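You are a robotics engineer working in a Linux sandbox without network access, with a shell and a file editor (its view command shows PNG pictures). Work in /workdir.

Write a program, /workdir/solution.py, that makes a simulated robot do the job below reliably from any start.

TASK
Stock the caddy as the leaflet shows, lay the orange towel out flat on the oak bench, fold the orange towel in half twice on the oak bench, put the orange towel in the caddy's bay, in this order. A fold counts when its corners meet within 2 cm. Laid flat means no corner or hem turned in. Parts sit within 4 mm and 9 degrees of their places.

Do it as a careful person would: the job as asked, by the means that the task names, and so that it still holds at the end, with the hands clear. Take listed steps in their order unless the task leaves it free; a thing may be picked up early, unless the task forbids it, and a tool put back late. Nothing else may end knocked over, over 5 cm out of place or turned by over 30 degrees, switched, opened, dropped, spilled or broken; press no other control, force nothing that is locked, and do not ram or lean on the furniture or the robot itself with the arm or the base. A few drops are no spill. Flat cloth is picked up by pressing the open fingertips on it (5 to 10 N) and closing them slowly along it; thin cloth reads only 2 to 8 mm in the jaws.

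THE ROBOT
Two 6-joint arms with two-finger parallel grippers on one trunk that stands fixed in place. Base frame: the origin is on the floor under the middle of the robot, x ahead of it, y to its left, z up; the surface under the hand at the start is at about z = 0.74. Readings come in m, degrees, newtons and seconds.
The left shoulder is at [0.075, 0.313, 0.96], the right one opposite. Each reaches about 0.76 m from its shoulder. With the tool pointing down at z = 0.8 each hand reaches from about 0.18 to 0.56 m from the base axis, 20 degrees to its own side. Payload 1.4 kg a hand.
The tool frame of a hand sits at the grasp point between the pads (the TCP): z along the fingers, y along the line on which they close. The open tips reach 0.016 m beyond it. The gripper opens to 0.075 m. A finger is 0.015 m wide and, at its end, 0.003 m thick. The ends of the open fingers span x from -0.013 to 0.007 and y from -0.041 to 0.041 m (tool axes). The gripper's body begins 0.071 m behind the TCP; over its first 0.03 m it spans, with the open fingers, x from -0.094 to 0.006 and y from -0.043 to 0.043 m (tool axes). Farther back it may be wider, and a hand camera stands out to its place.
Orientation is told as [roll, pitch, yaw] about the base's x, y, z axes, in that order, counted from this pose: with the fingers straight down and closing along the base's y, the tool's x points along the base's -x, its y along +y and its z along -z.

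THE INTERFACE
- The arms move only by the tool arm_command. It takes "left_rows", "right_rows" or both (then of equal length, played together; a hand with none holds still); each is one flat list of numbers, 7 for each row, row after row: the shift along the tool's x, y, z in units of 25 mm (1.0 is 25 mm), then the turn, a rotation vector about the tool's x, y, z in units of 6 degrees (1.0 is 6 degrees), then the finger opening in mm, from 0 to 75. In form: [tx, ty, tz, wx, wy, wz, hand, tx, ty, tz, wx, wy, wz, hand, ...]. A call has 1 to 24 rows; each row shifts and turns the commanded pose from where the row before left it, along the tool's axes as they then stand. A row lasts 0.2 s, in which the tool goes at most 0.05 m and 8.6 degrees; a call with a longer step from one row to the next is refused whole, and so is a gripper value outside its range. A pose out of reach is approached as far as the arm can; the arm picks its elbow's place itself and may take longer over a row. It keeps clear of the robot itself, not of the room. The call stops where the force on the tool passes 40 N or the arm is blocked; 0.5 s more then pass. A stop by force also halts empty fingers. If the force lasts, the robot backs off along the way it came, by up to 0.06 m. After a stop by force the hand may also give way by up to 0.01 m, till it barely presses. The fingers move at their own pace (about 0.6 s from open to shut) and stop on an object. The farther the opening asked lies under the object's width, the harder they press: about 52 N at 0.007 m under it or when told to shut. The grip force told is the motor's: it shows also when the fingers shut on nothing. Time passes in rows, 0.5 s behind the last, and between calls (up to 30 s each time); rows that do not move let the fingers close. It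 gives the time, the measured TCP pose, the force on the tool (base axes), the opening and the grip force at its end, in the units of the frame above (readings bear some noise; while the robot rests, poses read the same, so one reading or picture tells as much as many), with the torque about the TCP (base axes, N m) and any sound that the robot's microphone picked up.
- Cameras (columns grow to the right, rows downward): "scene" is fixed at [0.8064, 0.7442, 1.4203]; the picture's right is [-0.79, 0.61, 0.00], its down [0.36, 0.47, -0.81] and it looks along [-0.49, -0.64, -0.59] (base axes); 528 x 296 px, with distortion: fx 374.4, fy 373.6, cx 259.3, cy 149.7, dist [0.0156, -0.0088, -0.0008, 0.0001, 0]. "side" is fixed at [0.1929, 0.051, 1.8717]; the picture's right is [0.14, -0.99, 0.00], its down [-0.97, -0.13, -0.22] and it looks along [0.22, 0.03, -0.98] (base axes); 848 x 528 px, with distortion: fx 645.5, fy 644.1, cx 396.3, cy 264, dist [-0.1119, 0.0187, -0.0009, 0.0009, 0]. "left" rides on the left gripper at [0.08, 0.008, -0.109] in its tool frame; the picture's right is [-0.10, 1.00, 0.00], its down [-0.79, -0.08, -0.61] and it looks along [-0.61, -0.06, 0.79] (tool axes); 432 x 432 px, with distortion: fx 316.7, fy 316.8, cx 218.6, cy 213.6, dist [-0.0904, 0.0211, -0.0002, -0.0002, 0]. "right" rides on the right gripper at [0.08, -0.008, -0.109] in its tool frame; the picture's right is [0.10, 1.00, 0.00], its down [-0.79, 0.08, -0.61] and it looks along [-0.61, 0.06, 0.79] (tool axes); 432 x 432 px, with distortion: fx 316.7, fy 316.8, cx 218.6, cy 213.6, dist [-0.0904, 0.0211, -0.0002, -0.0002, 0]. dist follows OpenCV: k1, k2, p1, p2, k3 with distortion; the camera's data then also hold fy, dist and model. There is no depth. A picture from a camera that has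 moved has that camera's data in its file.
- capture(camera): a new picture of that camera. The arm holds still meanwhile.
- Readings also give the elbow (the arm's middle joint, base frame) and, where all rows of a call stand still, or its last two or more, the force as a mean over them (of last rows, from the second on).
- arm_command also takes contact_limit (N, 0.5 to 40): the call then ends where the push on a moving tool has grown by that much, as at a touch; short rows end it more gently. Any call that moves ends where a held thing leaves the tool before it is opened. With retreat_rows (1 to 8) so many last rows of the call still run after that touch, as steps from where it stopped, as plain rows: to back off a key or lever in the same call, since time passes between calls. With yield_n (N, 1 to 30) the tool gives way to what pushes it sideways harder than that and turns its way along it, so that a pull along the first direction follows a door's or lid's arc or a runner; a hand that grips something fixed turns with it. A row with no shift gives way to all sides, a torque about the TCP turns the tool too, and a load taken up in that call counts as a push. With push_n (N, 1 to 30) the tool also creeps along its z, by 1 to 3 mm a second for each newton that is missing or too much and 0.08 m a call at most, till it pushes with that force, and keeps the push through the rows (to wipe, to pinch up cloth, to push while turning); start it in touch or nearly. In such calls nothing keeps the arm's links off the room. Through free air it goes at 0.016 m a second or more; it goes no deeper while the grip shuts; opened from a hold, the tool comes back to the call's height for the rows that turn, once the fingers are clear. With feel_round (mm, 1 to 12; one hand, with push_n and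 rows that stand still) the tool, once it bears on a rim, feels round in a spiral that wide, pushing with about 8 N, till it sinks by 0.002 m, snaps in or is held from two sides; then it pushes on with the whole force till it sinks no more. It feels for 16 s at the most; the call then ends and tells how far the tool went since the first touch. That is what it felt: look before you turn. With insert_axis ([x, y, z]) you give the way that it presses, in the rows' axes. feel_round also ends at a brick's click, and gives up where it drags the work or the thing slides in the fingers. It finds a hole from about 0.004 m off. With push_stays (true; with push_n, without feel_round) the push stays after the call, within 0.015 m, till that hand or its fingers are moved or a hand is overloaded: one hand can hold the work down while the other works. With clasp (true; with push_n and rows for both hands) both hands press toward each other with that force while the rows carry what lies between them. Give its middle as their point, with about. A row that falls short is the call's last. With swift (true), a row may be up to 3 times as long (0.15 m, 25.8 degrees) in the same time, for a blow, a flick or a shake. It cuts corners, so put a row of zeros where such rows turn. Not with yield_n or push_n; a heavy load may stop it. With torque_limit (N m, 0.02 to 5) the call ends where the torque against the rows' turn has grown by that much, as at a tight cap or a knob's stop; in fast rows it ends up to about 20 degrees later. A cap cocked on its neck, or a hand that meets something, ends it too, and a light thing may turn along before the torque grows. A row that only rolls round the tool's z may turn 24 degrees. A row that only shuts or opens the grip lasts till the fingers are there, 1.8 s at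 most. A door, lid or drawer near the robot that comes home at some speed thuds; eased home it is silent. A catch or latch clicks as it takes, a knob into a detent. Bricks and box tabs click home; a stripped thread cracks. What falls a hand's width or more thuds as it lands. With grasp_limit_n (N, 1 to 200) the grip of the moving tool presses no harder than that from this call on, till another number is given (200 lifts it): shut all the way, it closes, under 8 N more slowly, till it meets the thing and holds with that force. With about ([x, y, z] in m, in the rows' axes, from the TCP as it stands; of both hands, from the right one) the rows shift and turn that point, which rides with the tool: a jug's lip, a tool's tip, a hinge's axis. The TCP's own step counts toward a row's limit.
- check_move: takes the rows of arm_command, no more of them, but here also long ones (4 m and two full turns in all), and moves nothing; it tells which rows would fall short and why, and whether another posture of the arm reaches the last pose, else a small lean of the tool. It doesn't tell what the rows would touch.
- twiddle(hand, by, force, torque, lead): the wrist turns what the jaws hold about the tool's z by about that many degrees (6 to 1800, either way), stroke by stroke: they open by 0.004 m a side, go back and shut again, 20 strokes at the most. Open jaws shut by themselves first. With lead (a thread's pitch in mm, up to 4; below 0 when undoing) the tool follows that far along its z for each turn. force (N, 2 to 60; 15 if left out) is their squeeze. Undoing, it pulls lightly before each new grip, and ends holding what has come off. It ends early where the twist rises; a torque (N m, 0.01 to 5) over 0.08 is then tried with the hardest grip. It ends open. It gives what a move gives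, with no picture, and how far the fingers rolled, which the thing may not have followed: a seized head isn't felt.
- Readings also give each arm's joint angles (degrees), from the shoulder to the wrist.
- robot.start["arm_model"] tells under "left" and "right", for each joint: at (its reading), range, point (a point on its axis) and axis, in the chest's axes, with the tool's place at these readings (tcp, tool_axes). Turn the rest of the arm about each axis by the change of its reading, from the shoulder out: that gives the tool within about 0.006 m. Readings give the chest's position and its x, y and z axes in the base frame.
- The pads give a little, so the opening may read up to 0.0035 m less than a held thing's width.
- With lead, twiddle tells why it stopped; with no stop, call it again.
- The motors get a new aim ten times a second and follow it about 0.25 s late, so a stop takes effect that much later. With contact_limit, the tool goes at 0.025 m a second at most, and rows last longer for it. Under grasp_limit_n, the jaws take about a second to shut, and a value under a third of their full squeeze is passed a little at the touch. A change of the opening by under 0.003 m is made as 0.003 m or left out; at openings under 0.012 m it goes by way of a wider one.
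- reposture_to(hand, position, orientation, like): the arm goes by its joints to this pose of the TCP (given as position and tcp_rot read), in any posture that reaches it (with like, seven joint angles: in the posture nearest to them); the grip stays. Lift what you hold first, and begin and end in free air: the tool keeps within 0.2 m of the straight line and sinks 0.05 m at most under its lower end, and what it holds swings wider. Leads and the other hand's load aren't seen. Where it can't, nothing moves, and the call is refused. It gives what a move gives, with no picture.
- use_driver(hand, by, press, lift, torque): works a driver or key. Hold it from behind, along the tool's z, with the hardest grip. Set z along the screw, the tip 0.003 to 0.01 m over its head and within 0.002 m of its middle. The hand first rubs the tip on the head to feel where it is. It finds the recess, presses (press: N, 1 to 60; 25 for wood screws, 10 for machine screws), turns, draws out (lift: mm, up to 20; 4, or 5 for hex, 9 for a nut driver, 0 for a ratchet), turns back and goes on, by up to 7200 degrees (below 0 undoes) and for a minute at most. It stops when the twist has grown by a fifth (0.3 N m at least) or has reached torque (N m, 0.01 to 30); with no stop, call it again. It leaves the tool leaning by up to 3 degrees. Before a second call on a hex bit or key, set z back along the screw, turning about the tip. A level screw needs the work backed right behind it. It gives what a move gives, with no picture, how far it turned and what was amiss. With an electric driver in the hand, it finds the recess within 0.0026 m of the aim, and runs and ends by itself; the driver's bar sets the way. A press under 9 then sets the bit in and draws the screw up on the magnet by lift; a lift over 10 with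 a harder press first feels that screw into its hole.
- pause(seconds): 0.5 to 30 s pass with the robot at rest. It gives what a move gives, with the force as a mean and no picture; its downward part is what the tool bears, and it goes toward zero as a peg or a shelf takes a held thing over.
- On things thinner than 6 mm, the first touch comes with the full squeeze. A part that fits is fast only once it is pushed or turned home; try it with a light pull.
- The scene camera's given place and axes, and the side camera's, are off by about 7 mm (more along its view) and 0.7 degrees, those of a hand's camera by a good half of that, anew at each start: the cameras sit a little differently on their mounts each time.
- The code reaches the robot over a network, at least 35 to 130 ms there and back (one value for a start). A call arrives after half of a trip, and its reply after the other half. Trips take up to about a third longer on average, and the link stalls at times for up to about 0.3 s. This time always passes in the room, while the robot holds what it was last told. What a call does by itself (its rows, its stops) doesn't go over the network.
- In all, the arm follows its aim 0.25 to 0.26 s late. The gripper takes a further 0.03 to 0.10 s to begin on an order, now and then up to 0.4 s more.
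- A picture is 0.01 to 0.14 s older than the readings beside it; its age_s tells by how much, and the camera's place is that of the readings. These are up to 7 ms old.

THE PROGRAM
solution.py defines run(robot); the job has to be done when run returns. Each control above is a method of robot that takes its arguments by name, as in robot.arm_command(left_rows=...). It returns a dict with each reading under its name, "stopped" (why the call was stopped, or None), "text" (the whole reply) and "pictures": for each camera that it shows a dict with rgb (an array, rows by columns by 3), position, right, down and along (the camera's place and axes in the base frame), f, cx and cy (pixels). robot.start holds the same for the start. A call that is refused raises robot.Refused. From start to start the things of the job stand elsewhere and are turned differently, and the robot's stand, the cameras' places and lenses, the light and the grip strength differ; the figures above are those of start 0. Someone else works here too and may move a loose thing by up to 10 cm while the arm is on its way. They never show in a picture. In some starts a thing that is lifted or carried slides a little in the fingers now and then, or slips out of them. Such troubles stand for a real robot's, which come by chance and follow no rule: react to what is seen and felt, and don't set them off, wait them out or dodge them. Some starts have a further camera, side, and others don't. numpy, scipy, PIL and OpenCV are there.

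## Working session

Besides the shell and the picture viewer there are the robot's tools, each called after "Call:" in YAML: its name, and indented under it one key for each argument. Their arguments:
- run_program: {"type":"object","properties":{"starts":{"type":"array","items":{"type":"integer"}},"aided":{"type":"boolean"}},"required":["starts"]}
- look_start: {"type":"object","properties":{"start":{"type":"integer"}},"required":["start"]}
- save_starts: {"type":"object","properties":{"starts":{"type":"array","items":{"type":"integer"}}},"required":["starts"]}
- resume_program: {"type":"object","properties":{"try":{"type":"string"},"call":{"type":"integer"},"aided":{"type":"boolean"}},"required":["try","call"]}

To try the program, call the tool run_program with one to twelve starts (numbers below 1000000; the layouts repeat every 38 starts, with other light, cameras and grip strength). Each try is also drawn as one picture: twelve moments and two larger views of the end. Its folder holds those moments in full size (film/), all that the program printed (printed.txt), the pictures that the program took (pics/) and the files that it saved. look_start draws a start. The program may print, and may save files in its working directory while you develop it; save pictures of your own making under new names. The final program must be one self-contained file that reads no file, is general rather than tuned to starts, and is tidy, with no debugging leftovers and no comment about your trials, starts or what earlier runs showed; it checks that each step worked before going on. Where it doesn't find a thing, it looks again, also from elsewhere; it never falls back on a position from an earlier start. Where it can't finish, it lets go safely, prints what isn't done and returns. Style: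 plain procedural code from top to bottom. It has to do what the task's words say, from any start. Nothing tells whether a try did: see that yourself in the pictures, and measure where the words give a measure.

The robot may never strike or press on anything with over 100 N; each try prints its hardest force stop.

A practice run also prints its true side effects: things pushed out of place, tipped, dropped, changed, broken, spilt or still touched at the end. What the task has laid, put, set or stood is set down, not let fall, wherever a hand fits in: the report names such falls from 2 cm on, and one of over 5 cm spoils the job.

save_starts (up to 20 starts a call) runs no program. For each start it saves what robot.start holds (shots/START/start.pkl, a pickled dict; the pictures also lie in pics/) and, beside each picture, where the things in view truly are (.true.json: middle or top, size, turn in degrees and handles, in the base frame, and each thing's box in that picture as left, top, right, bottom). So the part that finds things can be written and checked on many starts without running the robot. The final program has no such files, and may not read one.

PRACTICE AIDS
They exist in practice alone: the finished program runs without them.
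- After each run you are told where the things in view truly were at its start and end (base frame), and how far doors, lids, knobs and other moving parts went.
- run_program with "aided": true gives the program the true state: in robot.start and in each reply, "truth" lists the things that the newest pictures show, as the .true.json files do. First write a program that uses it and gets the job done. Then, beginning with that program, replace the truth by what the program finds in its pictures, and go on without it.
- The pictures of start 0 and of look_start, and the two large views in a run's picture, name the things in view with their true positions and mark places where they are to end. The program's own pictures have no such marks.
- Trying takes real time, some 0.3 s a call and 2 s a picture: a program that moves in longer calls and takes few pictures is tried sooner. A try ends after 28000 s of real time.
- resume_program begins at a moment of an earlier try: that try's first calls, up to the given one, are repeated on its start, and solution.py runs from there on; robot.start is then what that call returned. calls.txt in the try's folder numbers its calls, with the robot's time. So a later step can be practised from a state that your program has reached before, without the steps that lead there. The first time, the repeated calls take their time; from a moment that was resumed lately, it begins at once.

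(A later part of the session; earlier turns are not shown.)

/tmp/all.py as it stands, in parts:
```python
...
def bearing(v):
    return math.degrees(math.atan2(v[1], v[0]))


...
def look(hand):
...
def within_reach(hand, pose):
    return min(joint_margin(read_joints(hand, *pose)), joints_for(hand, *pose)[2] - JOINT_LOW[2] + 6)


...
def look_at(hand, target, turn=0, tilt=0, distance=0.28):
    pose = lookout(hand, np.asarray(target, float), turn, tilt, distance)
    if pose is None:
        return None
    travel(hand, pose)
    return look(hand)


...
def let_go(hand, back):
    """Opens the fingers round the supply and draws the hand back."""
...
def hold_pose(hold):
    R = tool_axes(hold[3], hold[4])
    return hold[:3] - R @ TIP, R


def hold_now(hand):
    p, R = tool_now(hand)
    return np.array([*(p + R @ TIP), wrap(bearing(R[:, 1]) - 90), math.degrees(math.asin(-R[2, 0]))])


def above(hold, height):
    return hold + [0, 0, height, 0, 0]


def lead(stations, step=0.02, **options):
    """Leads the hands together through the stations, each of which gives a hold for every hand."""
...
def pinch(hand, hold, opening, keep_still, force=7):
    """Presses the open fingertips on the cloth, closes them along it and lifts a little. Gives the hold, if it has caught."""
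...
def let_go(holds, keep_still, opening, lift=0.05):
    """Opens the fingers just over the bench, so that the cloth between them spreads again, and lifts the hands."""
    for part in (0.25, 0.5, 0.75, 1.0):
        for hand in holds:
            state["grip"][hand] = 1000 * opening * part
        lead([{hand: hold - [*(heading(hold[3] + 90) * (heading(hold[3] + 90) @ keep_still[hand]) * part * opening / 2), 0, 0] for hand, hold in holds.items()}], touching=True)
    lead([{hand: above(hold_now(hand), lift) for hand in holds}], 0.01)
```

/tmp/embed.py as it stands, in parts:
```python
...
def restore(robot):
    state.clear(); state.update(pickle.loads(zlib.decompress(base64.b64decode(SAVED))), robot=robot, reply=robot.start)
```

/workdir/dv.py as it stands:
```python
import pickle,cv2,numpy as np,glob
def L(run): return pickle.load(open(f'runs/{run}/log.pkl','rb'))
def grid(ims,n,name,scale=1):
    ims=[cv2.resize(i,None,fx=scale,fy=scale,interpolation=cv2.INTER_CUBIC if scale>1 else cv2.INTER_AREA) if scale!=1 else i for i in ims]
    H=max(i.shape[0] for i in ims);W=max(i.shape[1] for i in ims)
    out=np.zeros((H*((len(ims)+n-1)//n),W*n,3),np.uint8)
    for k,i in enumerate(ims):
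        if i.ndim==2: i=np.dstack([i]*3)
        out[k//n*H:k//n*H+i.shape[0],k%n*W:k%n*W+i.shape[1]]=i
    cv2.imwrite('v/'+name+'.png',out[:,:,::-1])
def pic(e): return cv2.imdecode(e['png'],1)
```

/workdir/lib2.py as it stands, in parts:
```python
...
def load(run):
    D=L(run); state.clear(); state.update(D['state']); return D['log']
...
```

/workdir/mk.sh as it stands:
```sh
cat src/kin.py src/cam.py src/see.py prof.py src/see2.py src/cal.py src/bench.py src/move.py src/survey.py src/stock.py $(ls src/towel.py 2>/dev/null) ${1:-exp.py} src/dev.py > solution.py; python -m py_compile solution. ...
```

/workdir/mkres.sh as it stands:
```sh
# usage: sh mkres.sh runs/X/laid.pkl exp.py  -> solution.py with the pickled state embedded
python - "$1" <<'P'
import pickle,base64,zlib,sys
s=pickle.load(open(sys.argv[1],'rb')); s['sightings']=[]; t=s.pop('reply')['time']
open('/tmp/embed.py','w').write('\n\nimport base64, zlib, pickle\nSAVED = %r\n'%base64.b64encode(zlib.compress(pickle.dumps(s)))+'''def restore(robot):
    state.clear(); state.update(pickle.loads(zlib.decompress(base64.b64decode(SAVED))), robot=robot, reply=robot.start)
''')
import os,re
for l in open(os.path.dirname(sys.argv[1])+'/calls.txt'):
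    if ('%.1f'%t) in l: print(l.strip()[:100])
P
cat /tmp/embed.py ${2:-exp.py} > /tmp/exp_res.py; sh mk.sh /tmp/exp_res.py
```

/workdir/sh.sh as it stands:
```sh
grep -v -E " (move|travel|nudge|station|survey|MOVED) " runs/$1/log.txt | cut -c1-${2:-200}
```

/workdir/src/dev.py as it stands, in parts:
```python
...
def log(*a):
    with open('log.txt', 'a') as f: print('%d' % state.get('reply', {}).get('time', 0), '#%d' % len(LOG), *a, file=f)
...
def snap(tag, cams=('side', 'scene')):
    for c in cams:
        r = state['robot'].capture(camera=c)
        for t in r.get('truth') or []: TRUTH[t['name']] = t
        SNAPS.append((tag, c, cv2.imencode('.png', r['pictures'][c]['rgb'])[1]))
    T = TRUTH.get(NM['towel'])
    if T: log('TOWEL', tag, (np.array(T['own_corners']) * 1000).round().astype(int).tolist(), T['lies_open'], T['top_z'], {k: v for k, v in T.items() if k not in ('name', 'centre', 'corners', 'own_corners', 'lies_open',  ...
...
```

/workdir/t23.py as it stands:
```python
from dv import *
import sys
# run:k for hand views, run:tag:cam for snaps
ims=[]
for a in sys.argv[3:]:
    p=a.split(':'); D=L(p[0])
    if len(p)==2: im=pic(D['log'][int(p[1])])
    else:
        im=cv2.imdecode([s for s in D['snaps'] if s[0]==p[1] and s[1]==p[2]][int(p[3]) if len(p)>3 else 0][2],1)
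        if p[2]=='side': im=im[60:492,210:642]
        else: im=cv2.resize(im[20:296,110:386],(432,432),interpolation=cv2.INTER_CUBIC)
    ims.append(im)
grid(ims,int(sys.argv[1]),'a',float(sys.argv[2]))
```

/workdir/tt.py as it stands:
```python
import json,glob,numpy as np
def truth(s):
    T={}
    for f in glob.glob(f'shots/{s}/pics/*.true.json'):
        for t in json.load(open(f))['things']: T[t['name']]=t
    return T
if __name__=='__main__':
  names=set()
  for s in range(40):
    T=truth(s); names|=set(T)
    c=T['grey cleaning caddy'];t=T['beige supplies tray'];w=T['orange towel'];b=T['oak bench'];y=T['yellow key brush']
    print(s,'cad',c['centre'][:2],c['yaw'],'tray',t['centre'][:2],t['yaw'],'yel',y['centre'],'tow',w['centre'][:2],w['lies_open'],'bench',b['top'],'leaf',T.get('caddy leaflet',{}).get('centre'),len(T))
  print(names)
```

```bash
cd /workdir && cat src/survey.py && cat src/bench.py
```

```text
# ---------------------------------------------------------------- finding things

STEPS = [("yellow", "white", "red", "blue"), ("pink", "purple", "green")]
SUPPLIES = STEPS[0] + STEPS[1]
# Places (x, y to the hand's own side, z, yaw to that side, tilt) from which the two hands look over the bench.
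OUTLOOKS = [(0.27, 0.34, 0.98, 5, 0), (0.43, 0.33, 0.98, 0, 10), (0.42, 0.16, 0.97, -15, 10), (0.27, 0.17, 0.99, -25, -5)]
MORE_OUTLOOKS = [(0.25, 0.42, 0.98, 30, 0), (0.4, 0.44, 0.98, 15, 15), (0.33, 0.25, 0.98, -60, -10), (0.33, 0.3, 0.98, 60, -10)]


def hole_of(name, caddy=None):
    caddy = caddy or state["things"]["caddy"]
    return caddy["at"] + caddy["axes"] @ [RINGS[name][0], RINGS[name][1], 0]


def level_at(point):
    """The height of what a thing stands on there."""
    for name, half, level in (("tray", TRAY_HALF, TRAY_FLOOR), ("caddy", CADDY_HALF, CADDY_FLOOR)):
        thing = state["things"].get(name)
        if thing and (np.abs((point - thing["at"]) @ thing["axes"])[:2] < half).all():
            return level
    return BENCH_Z if "tray" in state["things"] else TRAY_FLOOR


def is_ring(view, thing):
    """Whether what looks like this supply is only its ring on the caddy."""
    if "caddy" not in state["things"]:
        return False
    spots = on_level(view, project(view, thing["at"] + UP * np.array([[0.02], [0.04], [0.06]])), CADDY_TOP)
    return np.linalg.norm(spots - hole_of(thing["name"]), axis=1).min() < 0.035


def spot(view, name, slack=0.3, anywhere=True):
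    """The caddy or a standing supply as this view shows it: where it was known to be, else anywhere."""
    others = [thing for thing in state["things"].values() if thing["name"] in PROFILES]
    known, seen = state["things"].get(name), None
    if known and name == "caddy":
        seen = fit_thing(view, known, freedom(0.01, 0.003 * slack, slack, 3), others, (9, 6, 3, 2.5, 2))
        seen = seen if seen and seen["match"] > 0.55 and len(seen["edges"][0]) >= 40 else None
    elif known:
        seen = fit_thing(view, known, freedom(0.01, 0.002 * slack, slack, 0), others)
        seen = seen if seen and seen["match"] > 0.5 and seen["whole"] > 0.2 and fill_of(view, seen) > 0.25 else None
    if seen or not anywhere:
        return seen
    if name == "caddy":
        return find_caddy(view, others, slack)
    seen = find_standing(view, name, level_at(known["at"]) if known else TRAY_FLOOR, others, slack)
    if seen and abs(level_at(seen["at"]) - seen["at"][2]) > 0.0015 and slack < 1:
        seen = find_standing(view, name, level_at(seen["at"]), others, slack)
    return seen if seen and not is_ring(view, seen) and abs(seen["at"][1]) < 0.6 else None


def upright(seen):
    """The thing as it must truly stand: level, on what is under it."""
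    name = seen["name"]
    return {"name": name, "at": np.array([*seen["at"][:2], CADDY_TOP if name == "caddy" else level_at(seen["at"])]),
            "axes": rot(UP * math.radians(bearing(seen["axes"][:, 0]))) if name == "caddy" else np.eye(3)}


def record(view, seen, within=0.005):
    """Keeps a sighting for the calibration. A thing seen away from its known place has been moved."""
    known = state["things"].get(seen["name"])
    if known is None or np.linalg.norm((known["at"] - seen["at"])[:2]) > within or abs(wrap(bearing(known["axes"][:, 0]) - bearing(seen["axes"][:, 0]))) > 300 * within:
        known = state["things"][seen["name"]] = upright(seen)
    state["sightings"].append({"view": {key: view[key] for key in ("hand", "joints", "K")} if "light" not in view else view["light"], "thing": known, "edges": seen["edges"]})
    view["light"] = state["sightings"][-1]["view"]
    place_stocked()


def place_stocked():
    for name in state["stocked"]:
        state["things"][name] = {"name": name, "at": hole_of(name) - (CADDY_TOP - CADDY_FLOOR) * UP, "axes": np.eye(3), "sunk to": CADDY_TOP}


def update(view):
    """Notes where things stand that this view shows away from their known places."""
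    for name in ("caddy",) + SUPPLIES:
        known = state["things"].get(name)
        if name in state["stocked"] or any(held and held["name"] == name for held in state["held"].values()):
            continue
        seen = spot(view, name)
        if not seen or seen["match"] < 0.62 or seen["whole"] < 0.3:
            continue
        if known is None or np.linalg.norm((seen["at"] - known["at"])[:2]) > max(0.012, 0.12 * np.linalg.norm(seen["at"] - view["t"]) ** 2):
            log('UPDATE', name, truth_of(seen), known and np.round(known['at'], 3))  #dev
            record(view, seen)


def look_over(outlooks):
    """Both hands look from these places, together."""
    pictures = []
    for x, y, z, yaw, tilt in outlooks:
        goals = {hand: read_joints(hand, np.array([x, side * y, z]), tool_axes(side * yaw, tilt)) for hand, side in (("left", 1), ("right", -1))}
        count = max(len(by_joints(hand, joints_now(hand), goal, 0.04)) for hand, goal in goals.items())
        command({hand: list(np.linspace(joints_now(hand), goal, count + 1)[1:]) for hand, goal in goals.items()})
        pictures += [look(hand) for hand in goals]
    return pictures


def first_sightings(views):
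    """Finds each thing where most of the views agree that it is, before the arms are calibrated."""
    state["sightings"] = []
    for name in ("caddy",) + SUPPLIES:
        state["things"].pop(name, None)
        found = [(view, seen) for view in views for seen in [spot(view, name, state["slack"])] if seen]
        groups = [[(view, seen) for view, seen in found if np.linalg.norm((seen["at"] - middle["at"])[:2]) < 0.015 * state["slack"]] for _, middle in found]
        for view, seen in max(groups, key=lambda group: sum(seen["whole"] for _, seen in group), default=[]):
            record(view, seen, 1.0)
    calibrate()
    for view in views:
        place_view(view)


def survey():
    """Looks the bench over, finds everything and calibrates the arms. False if it finds no caddy or no supply."""
    views = look_over(OUTLOOKS)
    for hand in OTHER:
        state["gains"][hand] = oak_gains([view["rgb"] for view in views if view["hand"] == hand])
    for view in views:
        balance(view, state["gains"][view["hand"]])
    for outlook in [None] + MORE_OUTLOOKS:
        views += look_over([outlook]) if outlook else []
        for hand in OTHER:
            tips = find_fingertips([view for view in views if view["hand"] == hand])
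            if tips is not None:
                state["tips"][hand] = tips
        calibrate()
        for view in views:
            place_view(view)
        first_sightings(views)
        if len(state["tips"]) == 2 and "caddy" in state["things"] and sum(name in state["things"] for name in SUPPLIES) >= 5:
            break
    if "caddy" not in state["things"] or not any(name in state["things"] for name in SUPPLIES):
        return False
    note_fixtures(views)
    state["slack"], state["berth"] = 1.5, 0.045
    park("right")
    middle = np.median([state["things"][name]["at"] for name in SUPPLIES if name in state["things"]], axis=0) + 0.04 * UP
    views += [look_at("left", middle, *way) for way in ((-70, 0, 0.33), (0, 0, 0.3), (70, 0, 0.33), (0, 30, 0.36))]
    park("left")
    rings = np.mean([hole_of(name) for name in SUPPLIES], axis=0)
    views += [look_at("right", rings, *way) for way in ((-65, 0, 0.25), (0, 35, 0.27), (65, 0, 0.25), (0, 0, 0.24))]
    park("right")
    views = [view for view in views if view]
    for hand in OTHER:
        tips = find_fingertips([view for view in views if view["hand"] == hand])
        state["tips"][hand] = state["tips"][hand] if tips is None else tips
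    first_sightings(views)
    note_fixtures(views)
    state["sightings"] = []
    for name in SUPPLIES:
        if name in state["things"]:
            state["things"][name] = upright(state["things"][name])
    for view in views:
        for name in ("caddy",) + SUPPLIES:
            seen = spot(view, name, 0.5, False)
            if seen:
                record(view, seen, 0.015)
    calibrate()
    for view in views:
        place_view(view)
    note_fixtures(views)
    state["berth"] = 0.025
    return True


def note_fixtures(views):
    """Finds the leaflet, the tray, the bench's front edge and the heap of the towel."""
    supplies = [state["things"][name]["at"] for name in SUPPLIES if name in state["things"]]
    for name, thing in (("leaflet", find_leaflet(views)), ("tray", find_tray(views, np.median(supplies, axis=0)))):
        if thing:
            state["things"][name] = dict(thing, name=name)
    state["front"] = find_front_edge(views)
    note_heap(views)


def towel_mask(views):
    orange = ndimage.binary_opening(share_of(views, "orange", MAP_POINTS + 0.003 * UP)[0] > 0.4, iterations=2)
    labels, count = ndimage.label(ndimage.binary_closing(orange, iterations=2))
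    return ndimage.binary_fill_holes(labels == 1 + np.argmax(np.bincount(labels.ravel())[1:])) if count else None


def note_heap(views):
    mask = towel_mask(views)
    if mask is not None:
        (x, y), size, turn = cv2.minAreaRect((MAP_POINTS[mask][:, :2] * 1000).astype(np.float32))
        state["things"]["towel"] = {"name": "towel", "at": np.array([x / 1000, y / 1000, BENCH_Z]), "axes": rot(UP * math.radians(turn)),
                                    "half": np.array(size) / 2000, "top": BENCH_Z + 0.055}


def begin(robot):
    state.clear()
    state.update(robot=robot, reply=robot.start, things={}, sightings=[], tips={}, mount={}, slack=4.0, berth=0.06,
                 unknowns={hand: np.zeros(UNKNOWNS) for hand in OTHER}, gains={hand: np.ones(3) for hand in OTHER},
                 way={hand: np.zeros(6) for hand in OTHER}, loose={hand: np.zeros(6) for hand in OTHER}, touches={hand: [] for hand in OTHER},
                 stocked=[], grip={hand: 75.0 for hand in OTHER}, held={hand: None for hand in OTHER})
    state["aim"] = {hand: read_pose(hand) for hand in OTHER}
    for hand, (p, R) in state["aim"].items():
        camera = view_of(robot.start["pictures"][hand])
        state["mount"][hand] = (camera["t"] - p) @ R, R.T @ camera["R"]


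# ---------------------------------------------------------------- the bench, the tray and the leaflet

CELL = 0.004
MAP_X, MAP_Y = np.arange(0.12, 0.92, CELL), np.arange(-0.68, 0.68, CELL)
MAP_POINTS = np.stack(np.broadcast_arrays(MAP_X[:, None], MAP_Y[None, :], BENCH_Z), -1)
TRAY_HALF, TRAY_TOP = np.array([0.135, 0.08]), 0.753
LEAFLET_HALF, LEAFLET_TOP, LEAFLET_SLOPE = 0.21, 0.265, math.radians(63)


def share_of(views, colour, points):
    """For each point the share of views that show this colour there, and the number of views that show the point."""
    hits, seen = 0.0, 0.0
    for view in views:
        pixels = project(view, points)
        clear = sample(view["clear"], pixels) > 0.99
        hits, seen = hits + clear * sample(colour_mask(view, colour), pixels), seen + clear
    return hits / np.maximum(seen, 1), seen


def map_value(grid, points):
    return sample(grid.astype(np.float32), (np.asarray(points)[..., 1::-1] - [MAP_Y[0], MAP_X[0]]) / CELL)


def best_place(views, marks, xs, ys, yaws):
    """The level place and yaw at which marks, rows of (colour, own points, weight), best show their colours."""
    steps = np.array([xs[1] - xs[0], ys[1] - ys[0], yaws[1] - yaws[0]])
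    for _ in range(3):
        places = np.stack(np.meshgrid(xs, ys, yaws, indexing="ij"), -1).reshape(-1, 3)
        turn = np.exp(1j * np.radians(places[:, 2:]))
        score = 0.0
        for colour, own, weight in marks:
            flat = (places[:, :1] + 1j * places[:, 1:2]) + turn * (own[:, 0] + 1j * own[:, 1])
            share, seen = share_of(views, colour, np.stack(np.broadcast_arrays(flat.real, flat.imag, BENCH_Z + own[:, 2]), -1))
            score = score + weight * np.where(seen > 0, share, 0.3).mean(1)
        best = places[np.argmax(score)]
        steps = steps / 2.5
        xs, ys, yaws = (best[k] + steps[k] * np.arange(-3, 4) for k in range(3))
    return {"at": np.array([best[0], best[1], BENCH_Z]), "axes": rot(UP * math.radians(best[2])), "score": float(score.max())}


def rim_points(half, z):
    along = np.linspace(-0.9, 0.9, 7)
    return np.array([[s * half[0], a * half[1], z] for s in (-1, 1) for a in along[1::2]] + [[a * half[0], s * half[1], z] for s in (-1, 1) for a in along])


def find_tray(views, near):
    marks = [("beige", rim_points(TRAY_HALF - 0.014, 0.004), 0.6), ("beige", rim_points(TRAY_HALF - 0.03, 0.004), 0.4),
             ("beige", rim_points(TRAY_HALF + 0.008, 0.008), -0.6), ("oak", rim_points(TRAY_HALF - 0.003, 0.011), -0.5)]
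    span = np.arange(-0.12, 0.121, 0.02)
    tray = best_place(views, marks, near[0] + span, near[1] + span, np.arange(-90, 90, 10.0))
    return tray if tray["score"] > 0.25 else None


def find_leaflet(views):
    """The leaning leaflet, by the middle of its foot edge; its own x points behind it."""
    def face(up, across):
        return np.array([[u * math.cos(LEAFLET_SLOPE), a, u * math.sin(LEAFLET_SLOPE)] for u in up for a in across])

    width = np.linspace(-0.2, 0.2, 11)
    before = np.array([[x, a, 0] for x in (-0.006, -0.025) for a in width])
    marks = [("paper", face((0.006, 0.025), width), 1.0), ("paper", before, -1.0),
             ("paper", face((0.01, 0.04, 0.08), (-0.203, 0.203)), 0.4), ("paper", face((0.005, 0.02), (-0.22, 0.22)), -0.4), ("oak", before, 0.5)]
    leaflet = best_place(views, marks, np.arange(0.44, 0.84, 0.02), np.arange(-0.4, 0.41, 0.04), np.arange(-30, 31, 6.0))
    return leaflet if leaflet["score"] > 0.7 else None


def find_front_edge(views):
    """The x at which the bench begins."""
    oak, seen = share_of(views, "oak", MAP_POINTS[:, np.abs(MAP_Y) < 0.35])
    rows = np.where(seen > 0, (oak > 0.3) - 0.45, 0.0).mean(1)
    rows[(seen > 0).mean(1) < 0.15] = -0.01
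    gains = [rows[k:k + 6].sum() - rows[max(0, k - 6):k].sum() for k in range(len(MAP_X) // 3)]
    return float(MAP_X[np.argmax(gains)])
```

```bash
cd /workdir && OMP_NUM_THREADS=1 python t23.py 4 0.7 020_start12:1pinched:scene 020_start12:1up:scene 020_start12:1down:scene 020_start12:fold1:scene 020_start12:1pinched:side 020_start12:1up:side 020_start12:1down:side 020_start12:fold1:side && sh sh.sh 020_start12 220 | head -40; cat runs/020_start12/printed.txt | head; ls runs/020_start12
```

```text
246 #0 plan 6.0 {'left': array([  0.44675602,   0.14851731,   0.743     , -92.66513493,  10.        ]), 'right': array([ 0.43374398, -0.13101731,  0.743     , 87.33486507, 10.        ])}
263 #0 pressed left [-0.1  1.5  0.1] [1.0, -1.2, 9.9] 
267 #0 closed left 0.05 [-1.4  1.8 -0. ] [-1.2, 0.5, 9.8] 0.0031 
285 #0 pressed right [-0.   1.  -1.9] [-0.1, -1.6, 9.8] 
291 #0 closed right 0.05 [-1.4  0.5 -2. ] [0.6, -1.2, 9.9] 0.004 
293 #0 TOWEL 1pinched [[311, 175, 743], [299, -141, 744], [543, -163, 743], [586, 150, 747]] 0.87 0.768 
297 #0 TOWEL 1up [[444, 163, 768], [405, -149, 785], [408, -151, 812], [458, 153, 771]] 0.13 0.931 
301 #2 TOWEL 1back [[305, 168, 772], [254, -141, 785], [258, -145, 813], [315, 157, 775]] 0.14 0.932 
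305 #2 TOWEL 1half [[323, 167, 747], [318, -146, 743], [354, -156, 743], [337, 158, 743]] 0.31 0.851 
310 #2 TOWEL 1down [[368, 170, 746], [362, -147, 745], [384, -154, 743], [382, 160, 743]] 0.51 0.773 
310 #4 end {'left': array([  0.508,   0.147,   0.751, -93.699,   9.734]), 'right': array([ 0.499, -0.132,  0.755, 87.392, 10.075])}
317 #4 TOWEL 1open [[372, 168, 747], [366, -148, 746], [387, -155, 743], [384, 158, 743]] 0.51 0.762 
340 #8 TOWEL fold1 [[372, 168, 747], [366, -148, 746], [387, -155, 743], [384, 158, 743]] 0.51 0.762 
340 #8 flat? [[0.361, -0.15], [0.521, -0.154], [0.53, 0.161], [0.369, 0.17]] [0.32  0.16  0.315 0.161] [-0.008 -0.001  0.001 -0.009] 0.538
341 #8 MARK fold1 341.9
341 #8 plan 5.96 {'right': array([ 0.44533034,  0.00701574,  0.747     , -1.40356554,  4.        ])}
355 #8 pressed right [ 1.8 -0.8 -4.2] [2.5, 2.7, 9.2] 
363 #8 closed right 0.06 [ 1.5 -1.8 -4.6] [-1.6, -1.5, 8.5] 0.0038 
365 #8 TOWEL 2pinched [[374, 155, 748], [367, -138, 746], [387, -149, 743], [383, 151, 743]] 0.47 0.773 
369 #9 TOWEL 2up [[425, 28, 747], [426, -24, 749], [490, -78, 746], [476, 82, 743]] 0.17 0.94 
372 #10 TOWEL 2back [[468, 125, 750], [471, 94, 756], [554, 127, 744], [438, 153, 743]] 0.16 0.948 
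376 #10 TOWEL 2half [[467, 126, 748], [475, 76, 743], [559, 124, 745], [445, 160, 743]] 0.23 0.862 
380 #10 TOWEL 2down [[434, 83, 763], [445, 23, 742], [525, 93, 743], [483, 129, 744]] 0.29 0.789 
380 #11 end {'right': array([ 0.445, -0.079,  0.757, -1.482,  4.511])}
387 #11 TOWEL 2open [[433, 77, 765], [445, 22, 742], [524, 91, 743], [485, 126, 744]] 0.31 0.788 
407 #15 TOWEL fold2 [[433, 77, 765], [445, 22, 742], [524, 91, 743], [485, 126, 744]] 0.31 0.788 
407 #15 flat? [[0.357, -0.038], [0.49, -0.123], [0.563, 0.064], [0.454, 0.119]] [0.184 0.158 0.201 0.122] [-0.013 -0.026 -0.016 -0.015] 0.294
408 #15 MARK fold2 408.5
408 #15 END real 425 cpu 7
calls.txt
film
film.png
fold1.pkl
fold2.pkl
log.pkl
log.txt
pics
printed.txt
solution.py
```

View /workdir/v/a.png

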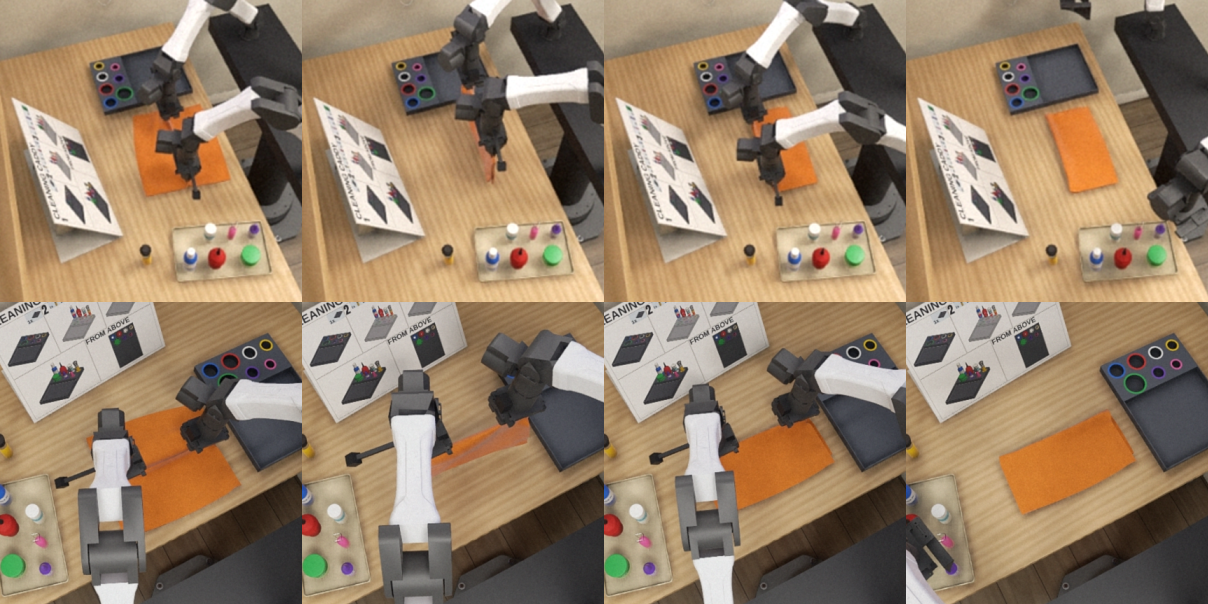

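```bash
cd /workdir && cp exp.py exp_t4.py && cat > exp.py <<'E'


def run(robot):
    global TIP
    restore(robot)
    TIP = np.array([-0.05, 0.0, -0.0123])
    look_at('left', np.array([0.44, -0.05, 0.76]), 0, 40, 0.3)
    for k, (force, opening, tilt) in enumerate(((16, 0.06, -34), (26, 0.06, -30))):
        hold = np.array([0.425, -0.05, 0.746, -30.0, tilt])
        log('reach', within_reach('right', hold_pose(hold)))
        caught = pinch('right', hold, opening, np.zeros(3), force)
        log('now', hold_now('right'), caught)
        snap('%dpinched' % k, ('scene',)); look('left')
        if caught is not None:
            lead([{'right': above(caught, 0.07)}], 0.012); snap('%dup' % k, ('scene',)); look('right'); look('left')
            lead([{'right': above(caught, 0.004)}], 0.008)
            let_go({'right': above(caught, 0.001)}, {'right': np.zeros(3)}, 0.075)
    snap('end')
E
sh mkres.sh runs/020_start12/fold1.pkl
```

```text
230 341.9 s arm_command
```

Call:
resume_program:
  try: "020_start12"
  call: 230
  aided: true

```text
start 12: the program ran to its end; ended at 419 s after 55 calls; force stops 0; side effects: none; picture: runs/022_start12/film.png
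truly, at the start (base frame, m): grey cleaning caddy middle [0.472, -0.315, 0.754], turned -90.0 degrees; blue screen spray middle [0.529, 0.396, 0.808], turned -103.0 degrees; red air blower middle [0.456, 0.411, 0.808], turned -103.0 degrees; white swab tube middle [0.449, 0.339, 0.787], turned -103.0 degrees; yellow key brush middle [0.64, 0.346, 0.794], turned 19.0 degrees; green gel tub middle [0.363, 0.432, 0.772], turned -103.0 degrees; purple lube bottle middle [0.325, 0.367, 0.786], turned -103.0 degrees; pink keycap puller middle [0.386, 0.353, 0.798], turned -103.0 degrees; orange towel middle [0.451, 0.13, 0.756], its own corners [[0.409, 0.166, 0.743], [0.388, 0.025, 0.747], [0.578, 0.088, 0.743], [0.524, 0.277, 0.76]], 44% lying open; oak bench top [0.658, 0.03, 0.74], turned -90.0 degrees; caddy's bay top [0.413, -0.316, 0.746], turned -90.0 degrees; beige supplies tray middle [0.429, 0.382, 0.746], turned -103.0 degrees
truly, at the end (base frame, m): grey cleaning caddy middle [0.472, -0.315, 0.754], turned -90.0 degrees; blue screen spray middle [0.529, 0.396, 0.808], turned -103.0 degrees; red air blower middle [0.456, 0.411, 0.808], turned -103.0 degrees; white swab tube middle [0.449, 0.339, 0.787], turned -103.0 degrees; yellow key brush middle [0.64, 0.346, 0.794], turned 19.0 degrees; green gel tub middle [0.363, 0.432, 0.772], turned -103.0 degrees; purple lube bottle middle [0.325, 0.367, 0.786], turned -103.0 degrees; pink keycap puller middle [0.386, 0.353, 0.798], turned -103.0 degrees; orange towel middle [0.439, 0.017, 0.749], its own corners [[0.351, 0.16, 0.747], [0.389, -0.127, 0.75], [0.379, -0.104, 0.744], [0.363, 0.151, 0.743]], 46% lying open; oak bench top [0.658, 0.03, 0.74], turned -90.0 degrees; caddy's bay top [0.413, -0.316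, 0.746], turned -90.0 degrees; beige supplies tray middle [0.429, 0.382, 0.746], turned -103.0 degrees; caddy leaflet middle [0.808, 0.056, 0.873], turned -83.0 degrees
```

```bash
cd /workdir && sh sh.sh 022_start12 200; OMP_NUM_THREADS=1 python t23.py 4 0.8 022_start12:0pinched:scene 022_start12:1 022_start12:0up:scene 022_start12:3 022_start12:1pinched:scene 022_start12:4 022_start12:1up:scene 022_start12:6
```

```text
345 #1 reach 7.4740569261898315
360 #1 pressed right [ 1.6  0.9 -8.4] [-1.6, -1.4, 17.6] 
369 #1 closed right 0.06 [ 0.7  3.1 -8.7] [2.9, 1.8, 16.3] 0.0072 
371 #1 now [  0.42582933  -0.04503814   0.75173026 -30.59749886 -36.02435641] [  0.42568684  -0.04689049   0.73733427 -30.40175681 -35.53551904]
371 #1 TOWEL 0pinched [[364, 148, 748], [369, -116, 748], [383, -132, 743], [375, 138, 743]] 0.44 0.783 
373 #2 TOWEL 0up [[358, 133, 749], [389, -89, 746], [401, -107, 743], [369, 124, 743]] 0.36 0.837 
383 #4 reach 12.803296654785981
399 #4 pressed right [ -0.8   2.  -10.5] [1.9, -0.4, 27.0] 
404 #4 closed right 0.06 [ -0.6   6.9 -10.7] [1.2, -1.4, 25.7] 0.0076 
406 #4 now [  0.42438758  -0.0421082    0.75090279 -31.52201265 -35.78868328] [  0.42441647  -0.04313443   0.7352892  -31.32704473 -35.11078931]
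406 #4 TOWEL 1pinched [[350, 138, 747], [393, -105, 749], [399, -90, 743], [362, 129, 743]] 0.39 0.784 
408 #5 TOWEL 1up [[349, 139, 748], [414, -82, 743], [407, -62, 747], [361, 129, 743]] 0.35 0.832 
418 #7 TOWEL end [[351, 160, 747], [389, -127, 750], [379, -104, 744], [363, 151, 743]] 0.46 0.771 
418 #7 END real 299 cpu 2
```

View /workdir/v/a.png

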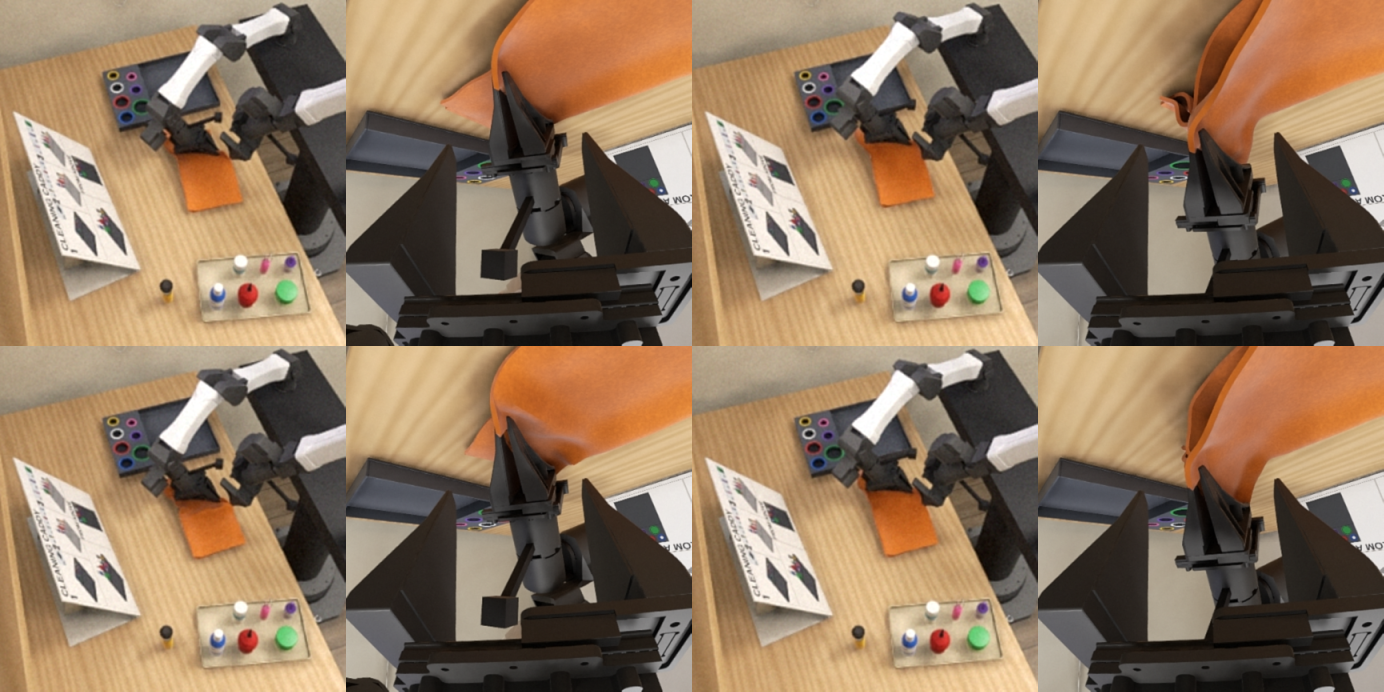

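```bash
cd /workdir && OMP_NUM_THREADS=1 python t23.py 2 1.4 022_start12:3 022_start12:6 022_start12:2 022_start12:5
```

```text
(no output)
```

View /workdir/v/a.png

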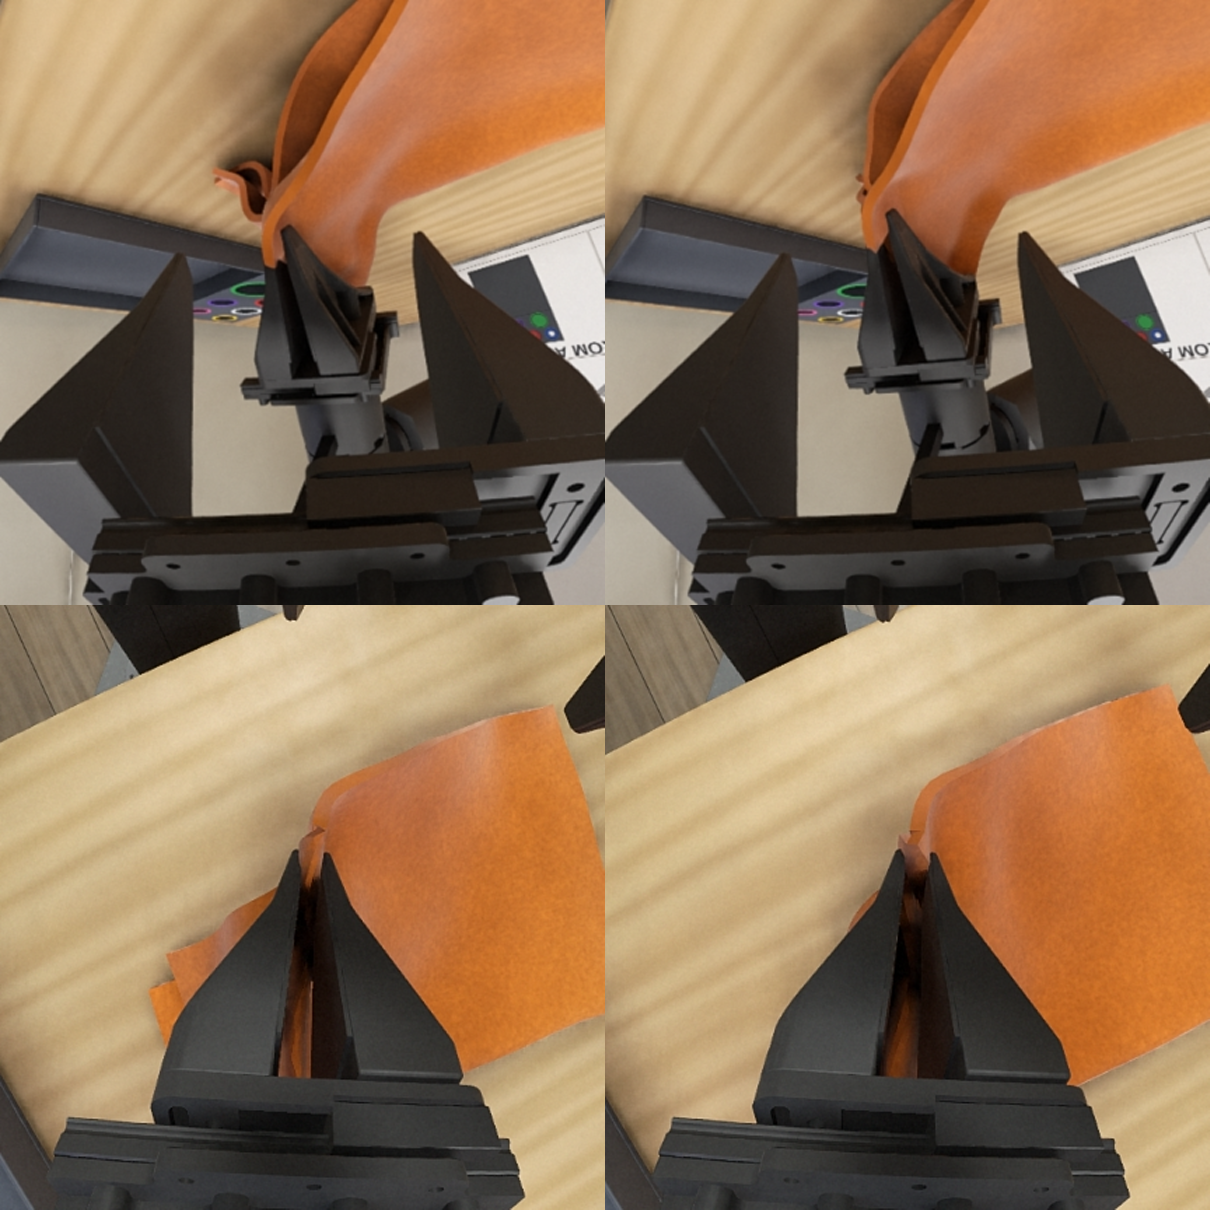

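```bash
cd /workdir
cat lib2.py; cat t26.py; python - <<'E'
import pickle
s=pickle.load(open('shots/0/start.pkl','rb'))
for j in s['arm_model']['right']['joints'] if 'joints' in s['arm_model']['right'] else s['arm_model']['right']: print(j if not isinstance(j,dict) else (j['at'],j['range']))
E
```

```text
import pickle
src=''.join(open(f).read() for f in ('src/kin.py','src/cam.py','src/see.py','prof.py','src/see2.py','src/cal.py','src/bench.py','src/move.py','src/survey.py','src/stock.py'))
import os
if os.path.exists('src/towel.py'): src+=open('src/towel.py').read()
open('/tmp/all.py','w').write(src)
exec(compile(src,'/tmp/all.py','exec'))
from dv import *
NM=dict(blue='blue screen spray',red='red air blower',white='white swab tube',yellow='yellow key brush',green='green gel tub',purple='purple lube bottle',pink='pink keycap puller',caddy='grey cleaning caddy',towel='orange towel',tray='beige supplies tray')
np.set_printoptions(suppress=True,linewidth=200,legacy='1.25')
def log(*a): pass
def truth_of(t): return ''
def load(run):
    D=L(run); state.clear(); state.update(D['state']); return D['log']
def vw(e):
    v=dict(e,rgb=pic(e)); balance(v,state['gains'][e['hand']]); state['unknowns']=dict(e['unknowns']); state['things']=dict(e['things']); place_view(v); return v
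def tr(e,n): return next((t for t in e['truth'] or [] if t['name']==NM[n]),None)
def draw(v,things,z=2):
    im=cv2.resize(np.clip(v['colour']*(0.6+0.4*v['clear'][...,None]),0,255).astype(np.uint8),None,fx=z,fy=z,interpolation=cv2.INTER_CUBIC)
    for t in things:
        own=(ring_edges() if t['name']=='caddy' else supply_edges(t,v['t']))[0]
        for o,c in ((own,(255,0,255)),(t.get('edges',[own[:0]])[0],(0,255,0))):
            for q in project(v,t['at']+o@t['axes'].T): cv2.circle(im,(int((q[0]+.5)*z*4-2),int((q[1]+.5)*z*4-2)),3,c,-1,cv2.LINE_AA,2)
    return im
exec(open('t19.py').read().split("if __name__")[0])
import glob
for s in range(38):
    scene(s); src_='T' if 'leaflet' in state['things'] else '-'
    for r in glob.glob(f'runs/01[3-9]_start{s}'):
        try: state['things']['leaflet']=L(r[5:])['state']['things']['leaflet']; src_='S'
        except Exception: pass
    for n in SUPPLIES: state['stocked'].append(n)
    place_stocked(); del state['things']['towel']
    rim=np.vstack([rim_points(np.array([.15,.15]),0.004)]+[[[a*.15,b*.15,.004]] for a in(-1,1) for b in(-1,1)])
    best=[]
    for yaw in range(-30,31,5):
        own=rim@rot(UP*np.radians(yaw)).T
        C=np.stack(np.meshgrid(np.arange(.33,.56,.005),np.arange(-.2,.2,.005),[BENCH_Z]),-1).reshape(-1,3)
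        P=(C[:,None]+own).reshape(-1,3)
        room=np.minimum(gaps(P,('bench',)),P[:,0]-state['front']).reshape(len(C),-1).min(1)
        k=np.argmax(np.minimum(room,.03)-0.05*C[:,0]); best.append((round(min(room[k],.03)-0.0002*abs(yaw),4),round(room[k]*1000),yaw,C[k][:2].round(3).tolist()))
    lf=state['things'].get('leaflet')
    print(s,src_,'front %.3f'%state['front'],max(best)[1:],lf and lf['at'][:2].round(2),end='\n' if s%2 else '   |   ')
at
range
point
axis
slides
tcp
tool_axes
```

```bash
cd /workdir && python - <<'E'
import pickle
s=pickle.load(open('shots/0/start.pkl','rb'))
print(s['arm_model']['right']['range'], s['arm_model']['left']['range'])
E
head -30 t19.py; OMP_NUM_THREADS=1 python t26.py
```

```text
[[-148.0, 173.0], [-88.0, 118.0], [0.0, 0.0], [2.0, 175.0], [-88.0, 88.0], [2.0, 178.0], [-118.0, 118.0]] [[-148.0, 173.0], [-88.0, 118.0], [0.0, 0.0], [2.0, 175.0], [-88.0, 88.0], [2.0, 178.0], [-118.0, 118.0]]
exec(open('lib2.py').read())
import tt,sys,os,time
def scene(s):
    D=load('012_start1'); T=tt.truth(s); th={}
    state['unknowns']={h:np.zeros(19) for h in OTHER}; state['stocked']=[]
    for n in SUPPLIES: th[n]=standing(n,np.array(T[NM[n]]['centre'])-UP*HEIGHTS[n]/2)
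    c=T[NM['caddy']]; th['caddy']=dict(name='caddy',at=np.array([*c['centre'][:2],CADDY_TOP]),axes=rot(UP*np.radians(c['yaw'])))
    c=T[NM['tray']]; th['tray']=dict(name='tray',at=np.array([*c['centre'][:2],BENCH_Z]),axes=rot(UP*np.radians(c['yaw'])))
    c=T[NM['towel']]; th['towel']=dict(name='towel',at=np.array([c['centre'][0]+.011,c['centre'][1]-.008,BENCH_Z]),axes=rot(UP*.238),half=np.array([.108,.113]),top=.795)
    if os.path.exists(f'runs/012_start{s}') and s!=10: th['leaflet']=L(f'012_start{s}')['state']['things']['leaflet']
    elif 'caddy leaflet' in T:
        c=T['caddy leaflet']; A=rot(UP*np.radians(c['yaw']+90)); th['leaflet']=dict(name='leaflet',at=np.array([*c['centre'][:2],BENCH_Z])-0.0965*A[:,0],axes=A)
    state['things']=th; state['front']=T['oak bench']['top'][0]-0.39
if __name__=='__main__':
  for s in map(int,sys.argv[1:]):
    scene(s); o=[]; t0=time.time()
    for n in SUPPLIES:
        at,hole=state['things'][n]['at'],hole_of(n)-0.022*UP; best=(-99,0,0,0)
        for place in handover_spots(n)[:3]:
            a=plan_grip('left',n,at,place); b=plan_grip('right',n,place,hole)
            if min(a[0],b[0])>best[0]: best=(min(a[0],b[0]),a[0],b[0],math.degrees(math.asin(-b[1][0][1][2,0])))
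            if best[0]>4: break
        o.append('%s %.0f/%.0f@%.0f'%(n[:2],*best[1:])); state['stocked'].append(n); place_stocked()
    print(s,'L' if 'leaflet' in state['things'] else '-',' '.join(o),'%.0fs'%(time.time()-t0),flush=True)
0 S front 0.217 (29, 0, [0.42, 0.07]) [0.67 0.07]   |   1 T front 0.167 (32, 0, [0.35, -0.035]) [0.59 0.03]
2 S front 0.217 (33, 0, [0.4, -0.1]) [ 0.62 -0.03]   |   3 S front 0.167 (0, 5, [0.335, -0.005]) [0.59 0.06]
4 S front 0.317 (22, 0, [0.525, 0.025]) [ 0.79 -0.06]   |   5 T front 0.268 (-3, 0, [0.44, 0.035]) [ 0.72 -0.06]
6 T front 0.167 (33, 0, [0.35, -0.015]) [0.57 0.04]   |   7 T front 0.217 (31, 0, [0.4, -0.015]) [0.64 0.07]
8 S front 0.167 (32, 0, [0.35, -0.13]) [ 0.65 -0.07]   |   9 S front 0.317 (29, 0, [0.5, -0.08]) [ 0.79 -0.27]
10 S front 0.317 (33, 0, [0.5, -0.04]) [ 0.76 -0.12]   |   11 T front 0.167 (-9, 0, [0.33, 0.02]) [ 0.64 -0.21]
12 S front 0.268 (30, 0, [0.45, -0.015]) [0.72 0.05]   |   13 T front 0.167 (33, 0, [0.35, -0.025]) [0.62 0.09]
14 - front 0.217 (30, 0, [0.41, 0.035]) None   |   15 - front 0.217 (30, 0, [0.515, 0.01]) None
16 S front 0.217 (33, 0, [0.4, -0.07]) [0.66 0.04]   |   17 - front 0.268 (-9, 0, [0.41, -0.02]) None
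18 - front 0.268 (32, 0, [0.45, 0.01]) None   |   19 - front 0.217 (33, 0, [0.4, -0.1]) None
20 - front 0.317 (-9, 0, [0.46, 0.035]) None   |   21 S front 0.217 (19, 5, [0.425, -0.02]) [ 0.65 -0.09]
22 - front 0.268 (0, 0, [0.42, 0.055]) None   |   23 - front 0.217 (30, 5, [0.555, -0.075]) None
24 - front 0.217 (11, -30, [0.56, 0.07]) None   |   25 - front 0.217 (10, -5, [0.39, -0.055]) None
26 - front 0.217 (33, 0, [0.4, -0.135]) None   |   27 - front 0.268 (1, 0, [0.42, -0.035]) None
28 - front 0.167 (32, 0, [0.35, -0.005]) None   |   29 - front 0.217 (31, 0, [0.4, -0.045]) None
30 T front 0.167 (30, 0, [0.35, -0.08]) [ 0.59 -0.03]   |   31 T front 0.167 (33, 0, [0.35, -0.02]) [ 0.65 -0.07]
32 - front 0.268 (27, -10, [0.56, -0.01]) None   |   33 - front 0.268 (32, 0, [0.45, 0.01]) None
34 - front 0.268 (-1, 0, [0.42, 0.05]) None   |   35 S front 0.268 (-9, 0, [0.41, 0.115]) [ 0.74 -0.06]
36 S front 0.217 (32, 0, [0.4, -0.145]) [ 0.69 -0.13]   |   37 - front 0.317 (33, 0, [0.5, -0.055]) None
```

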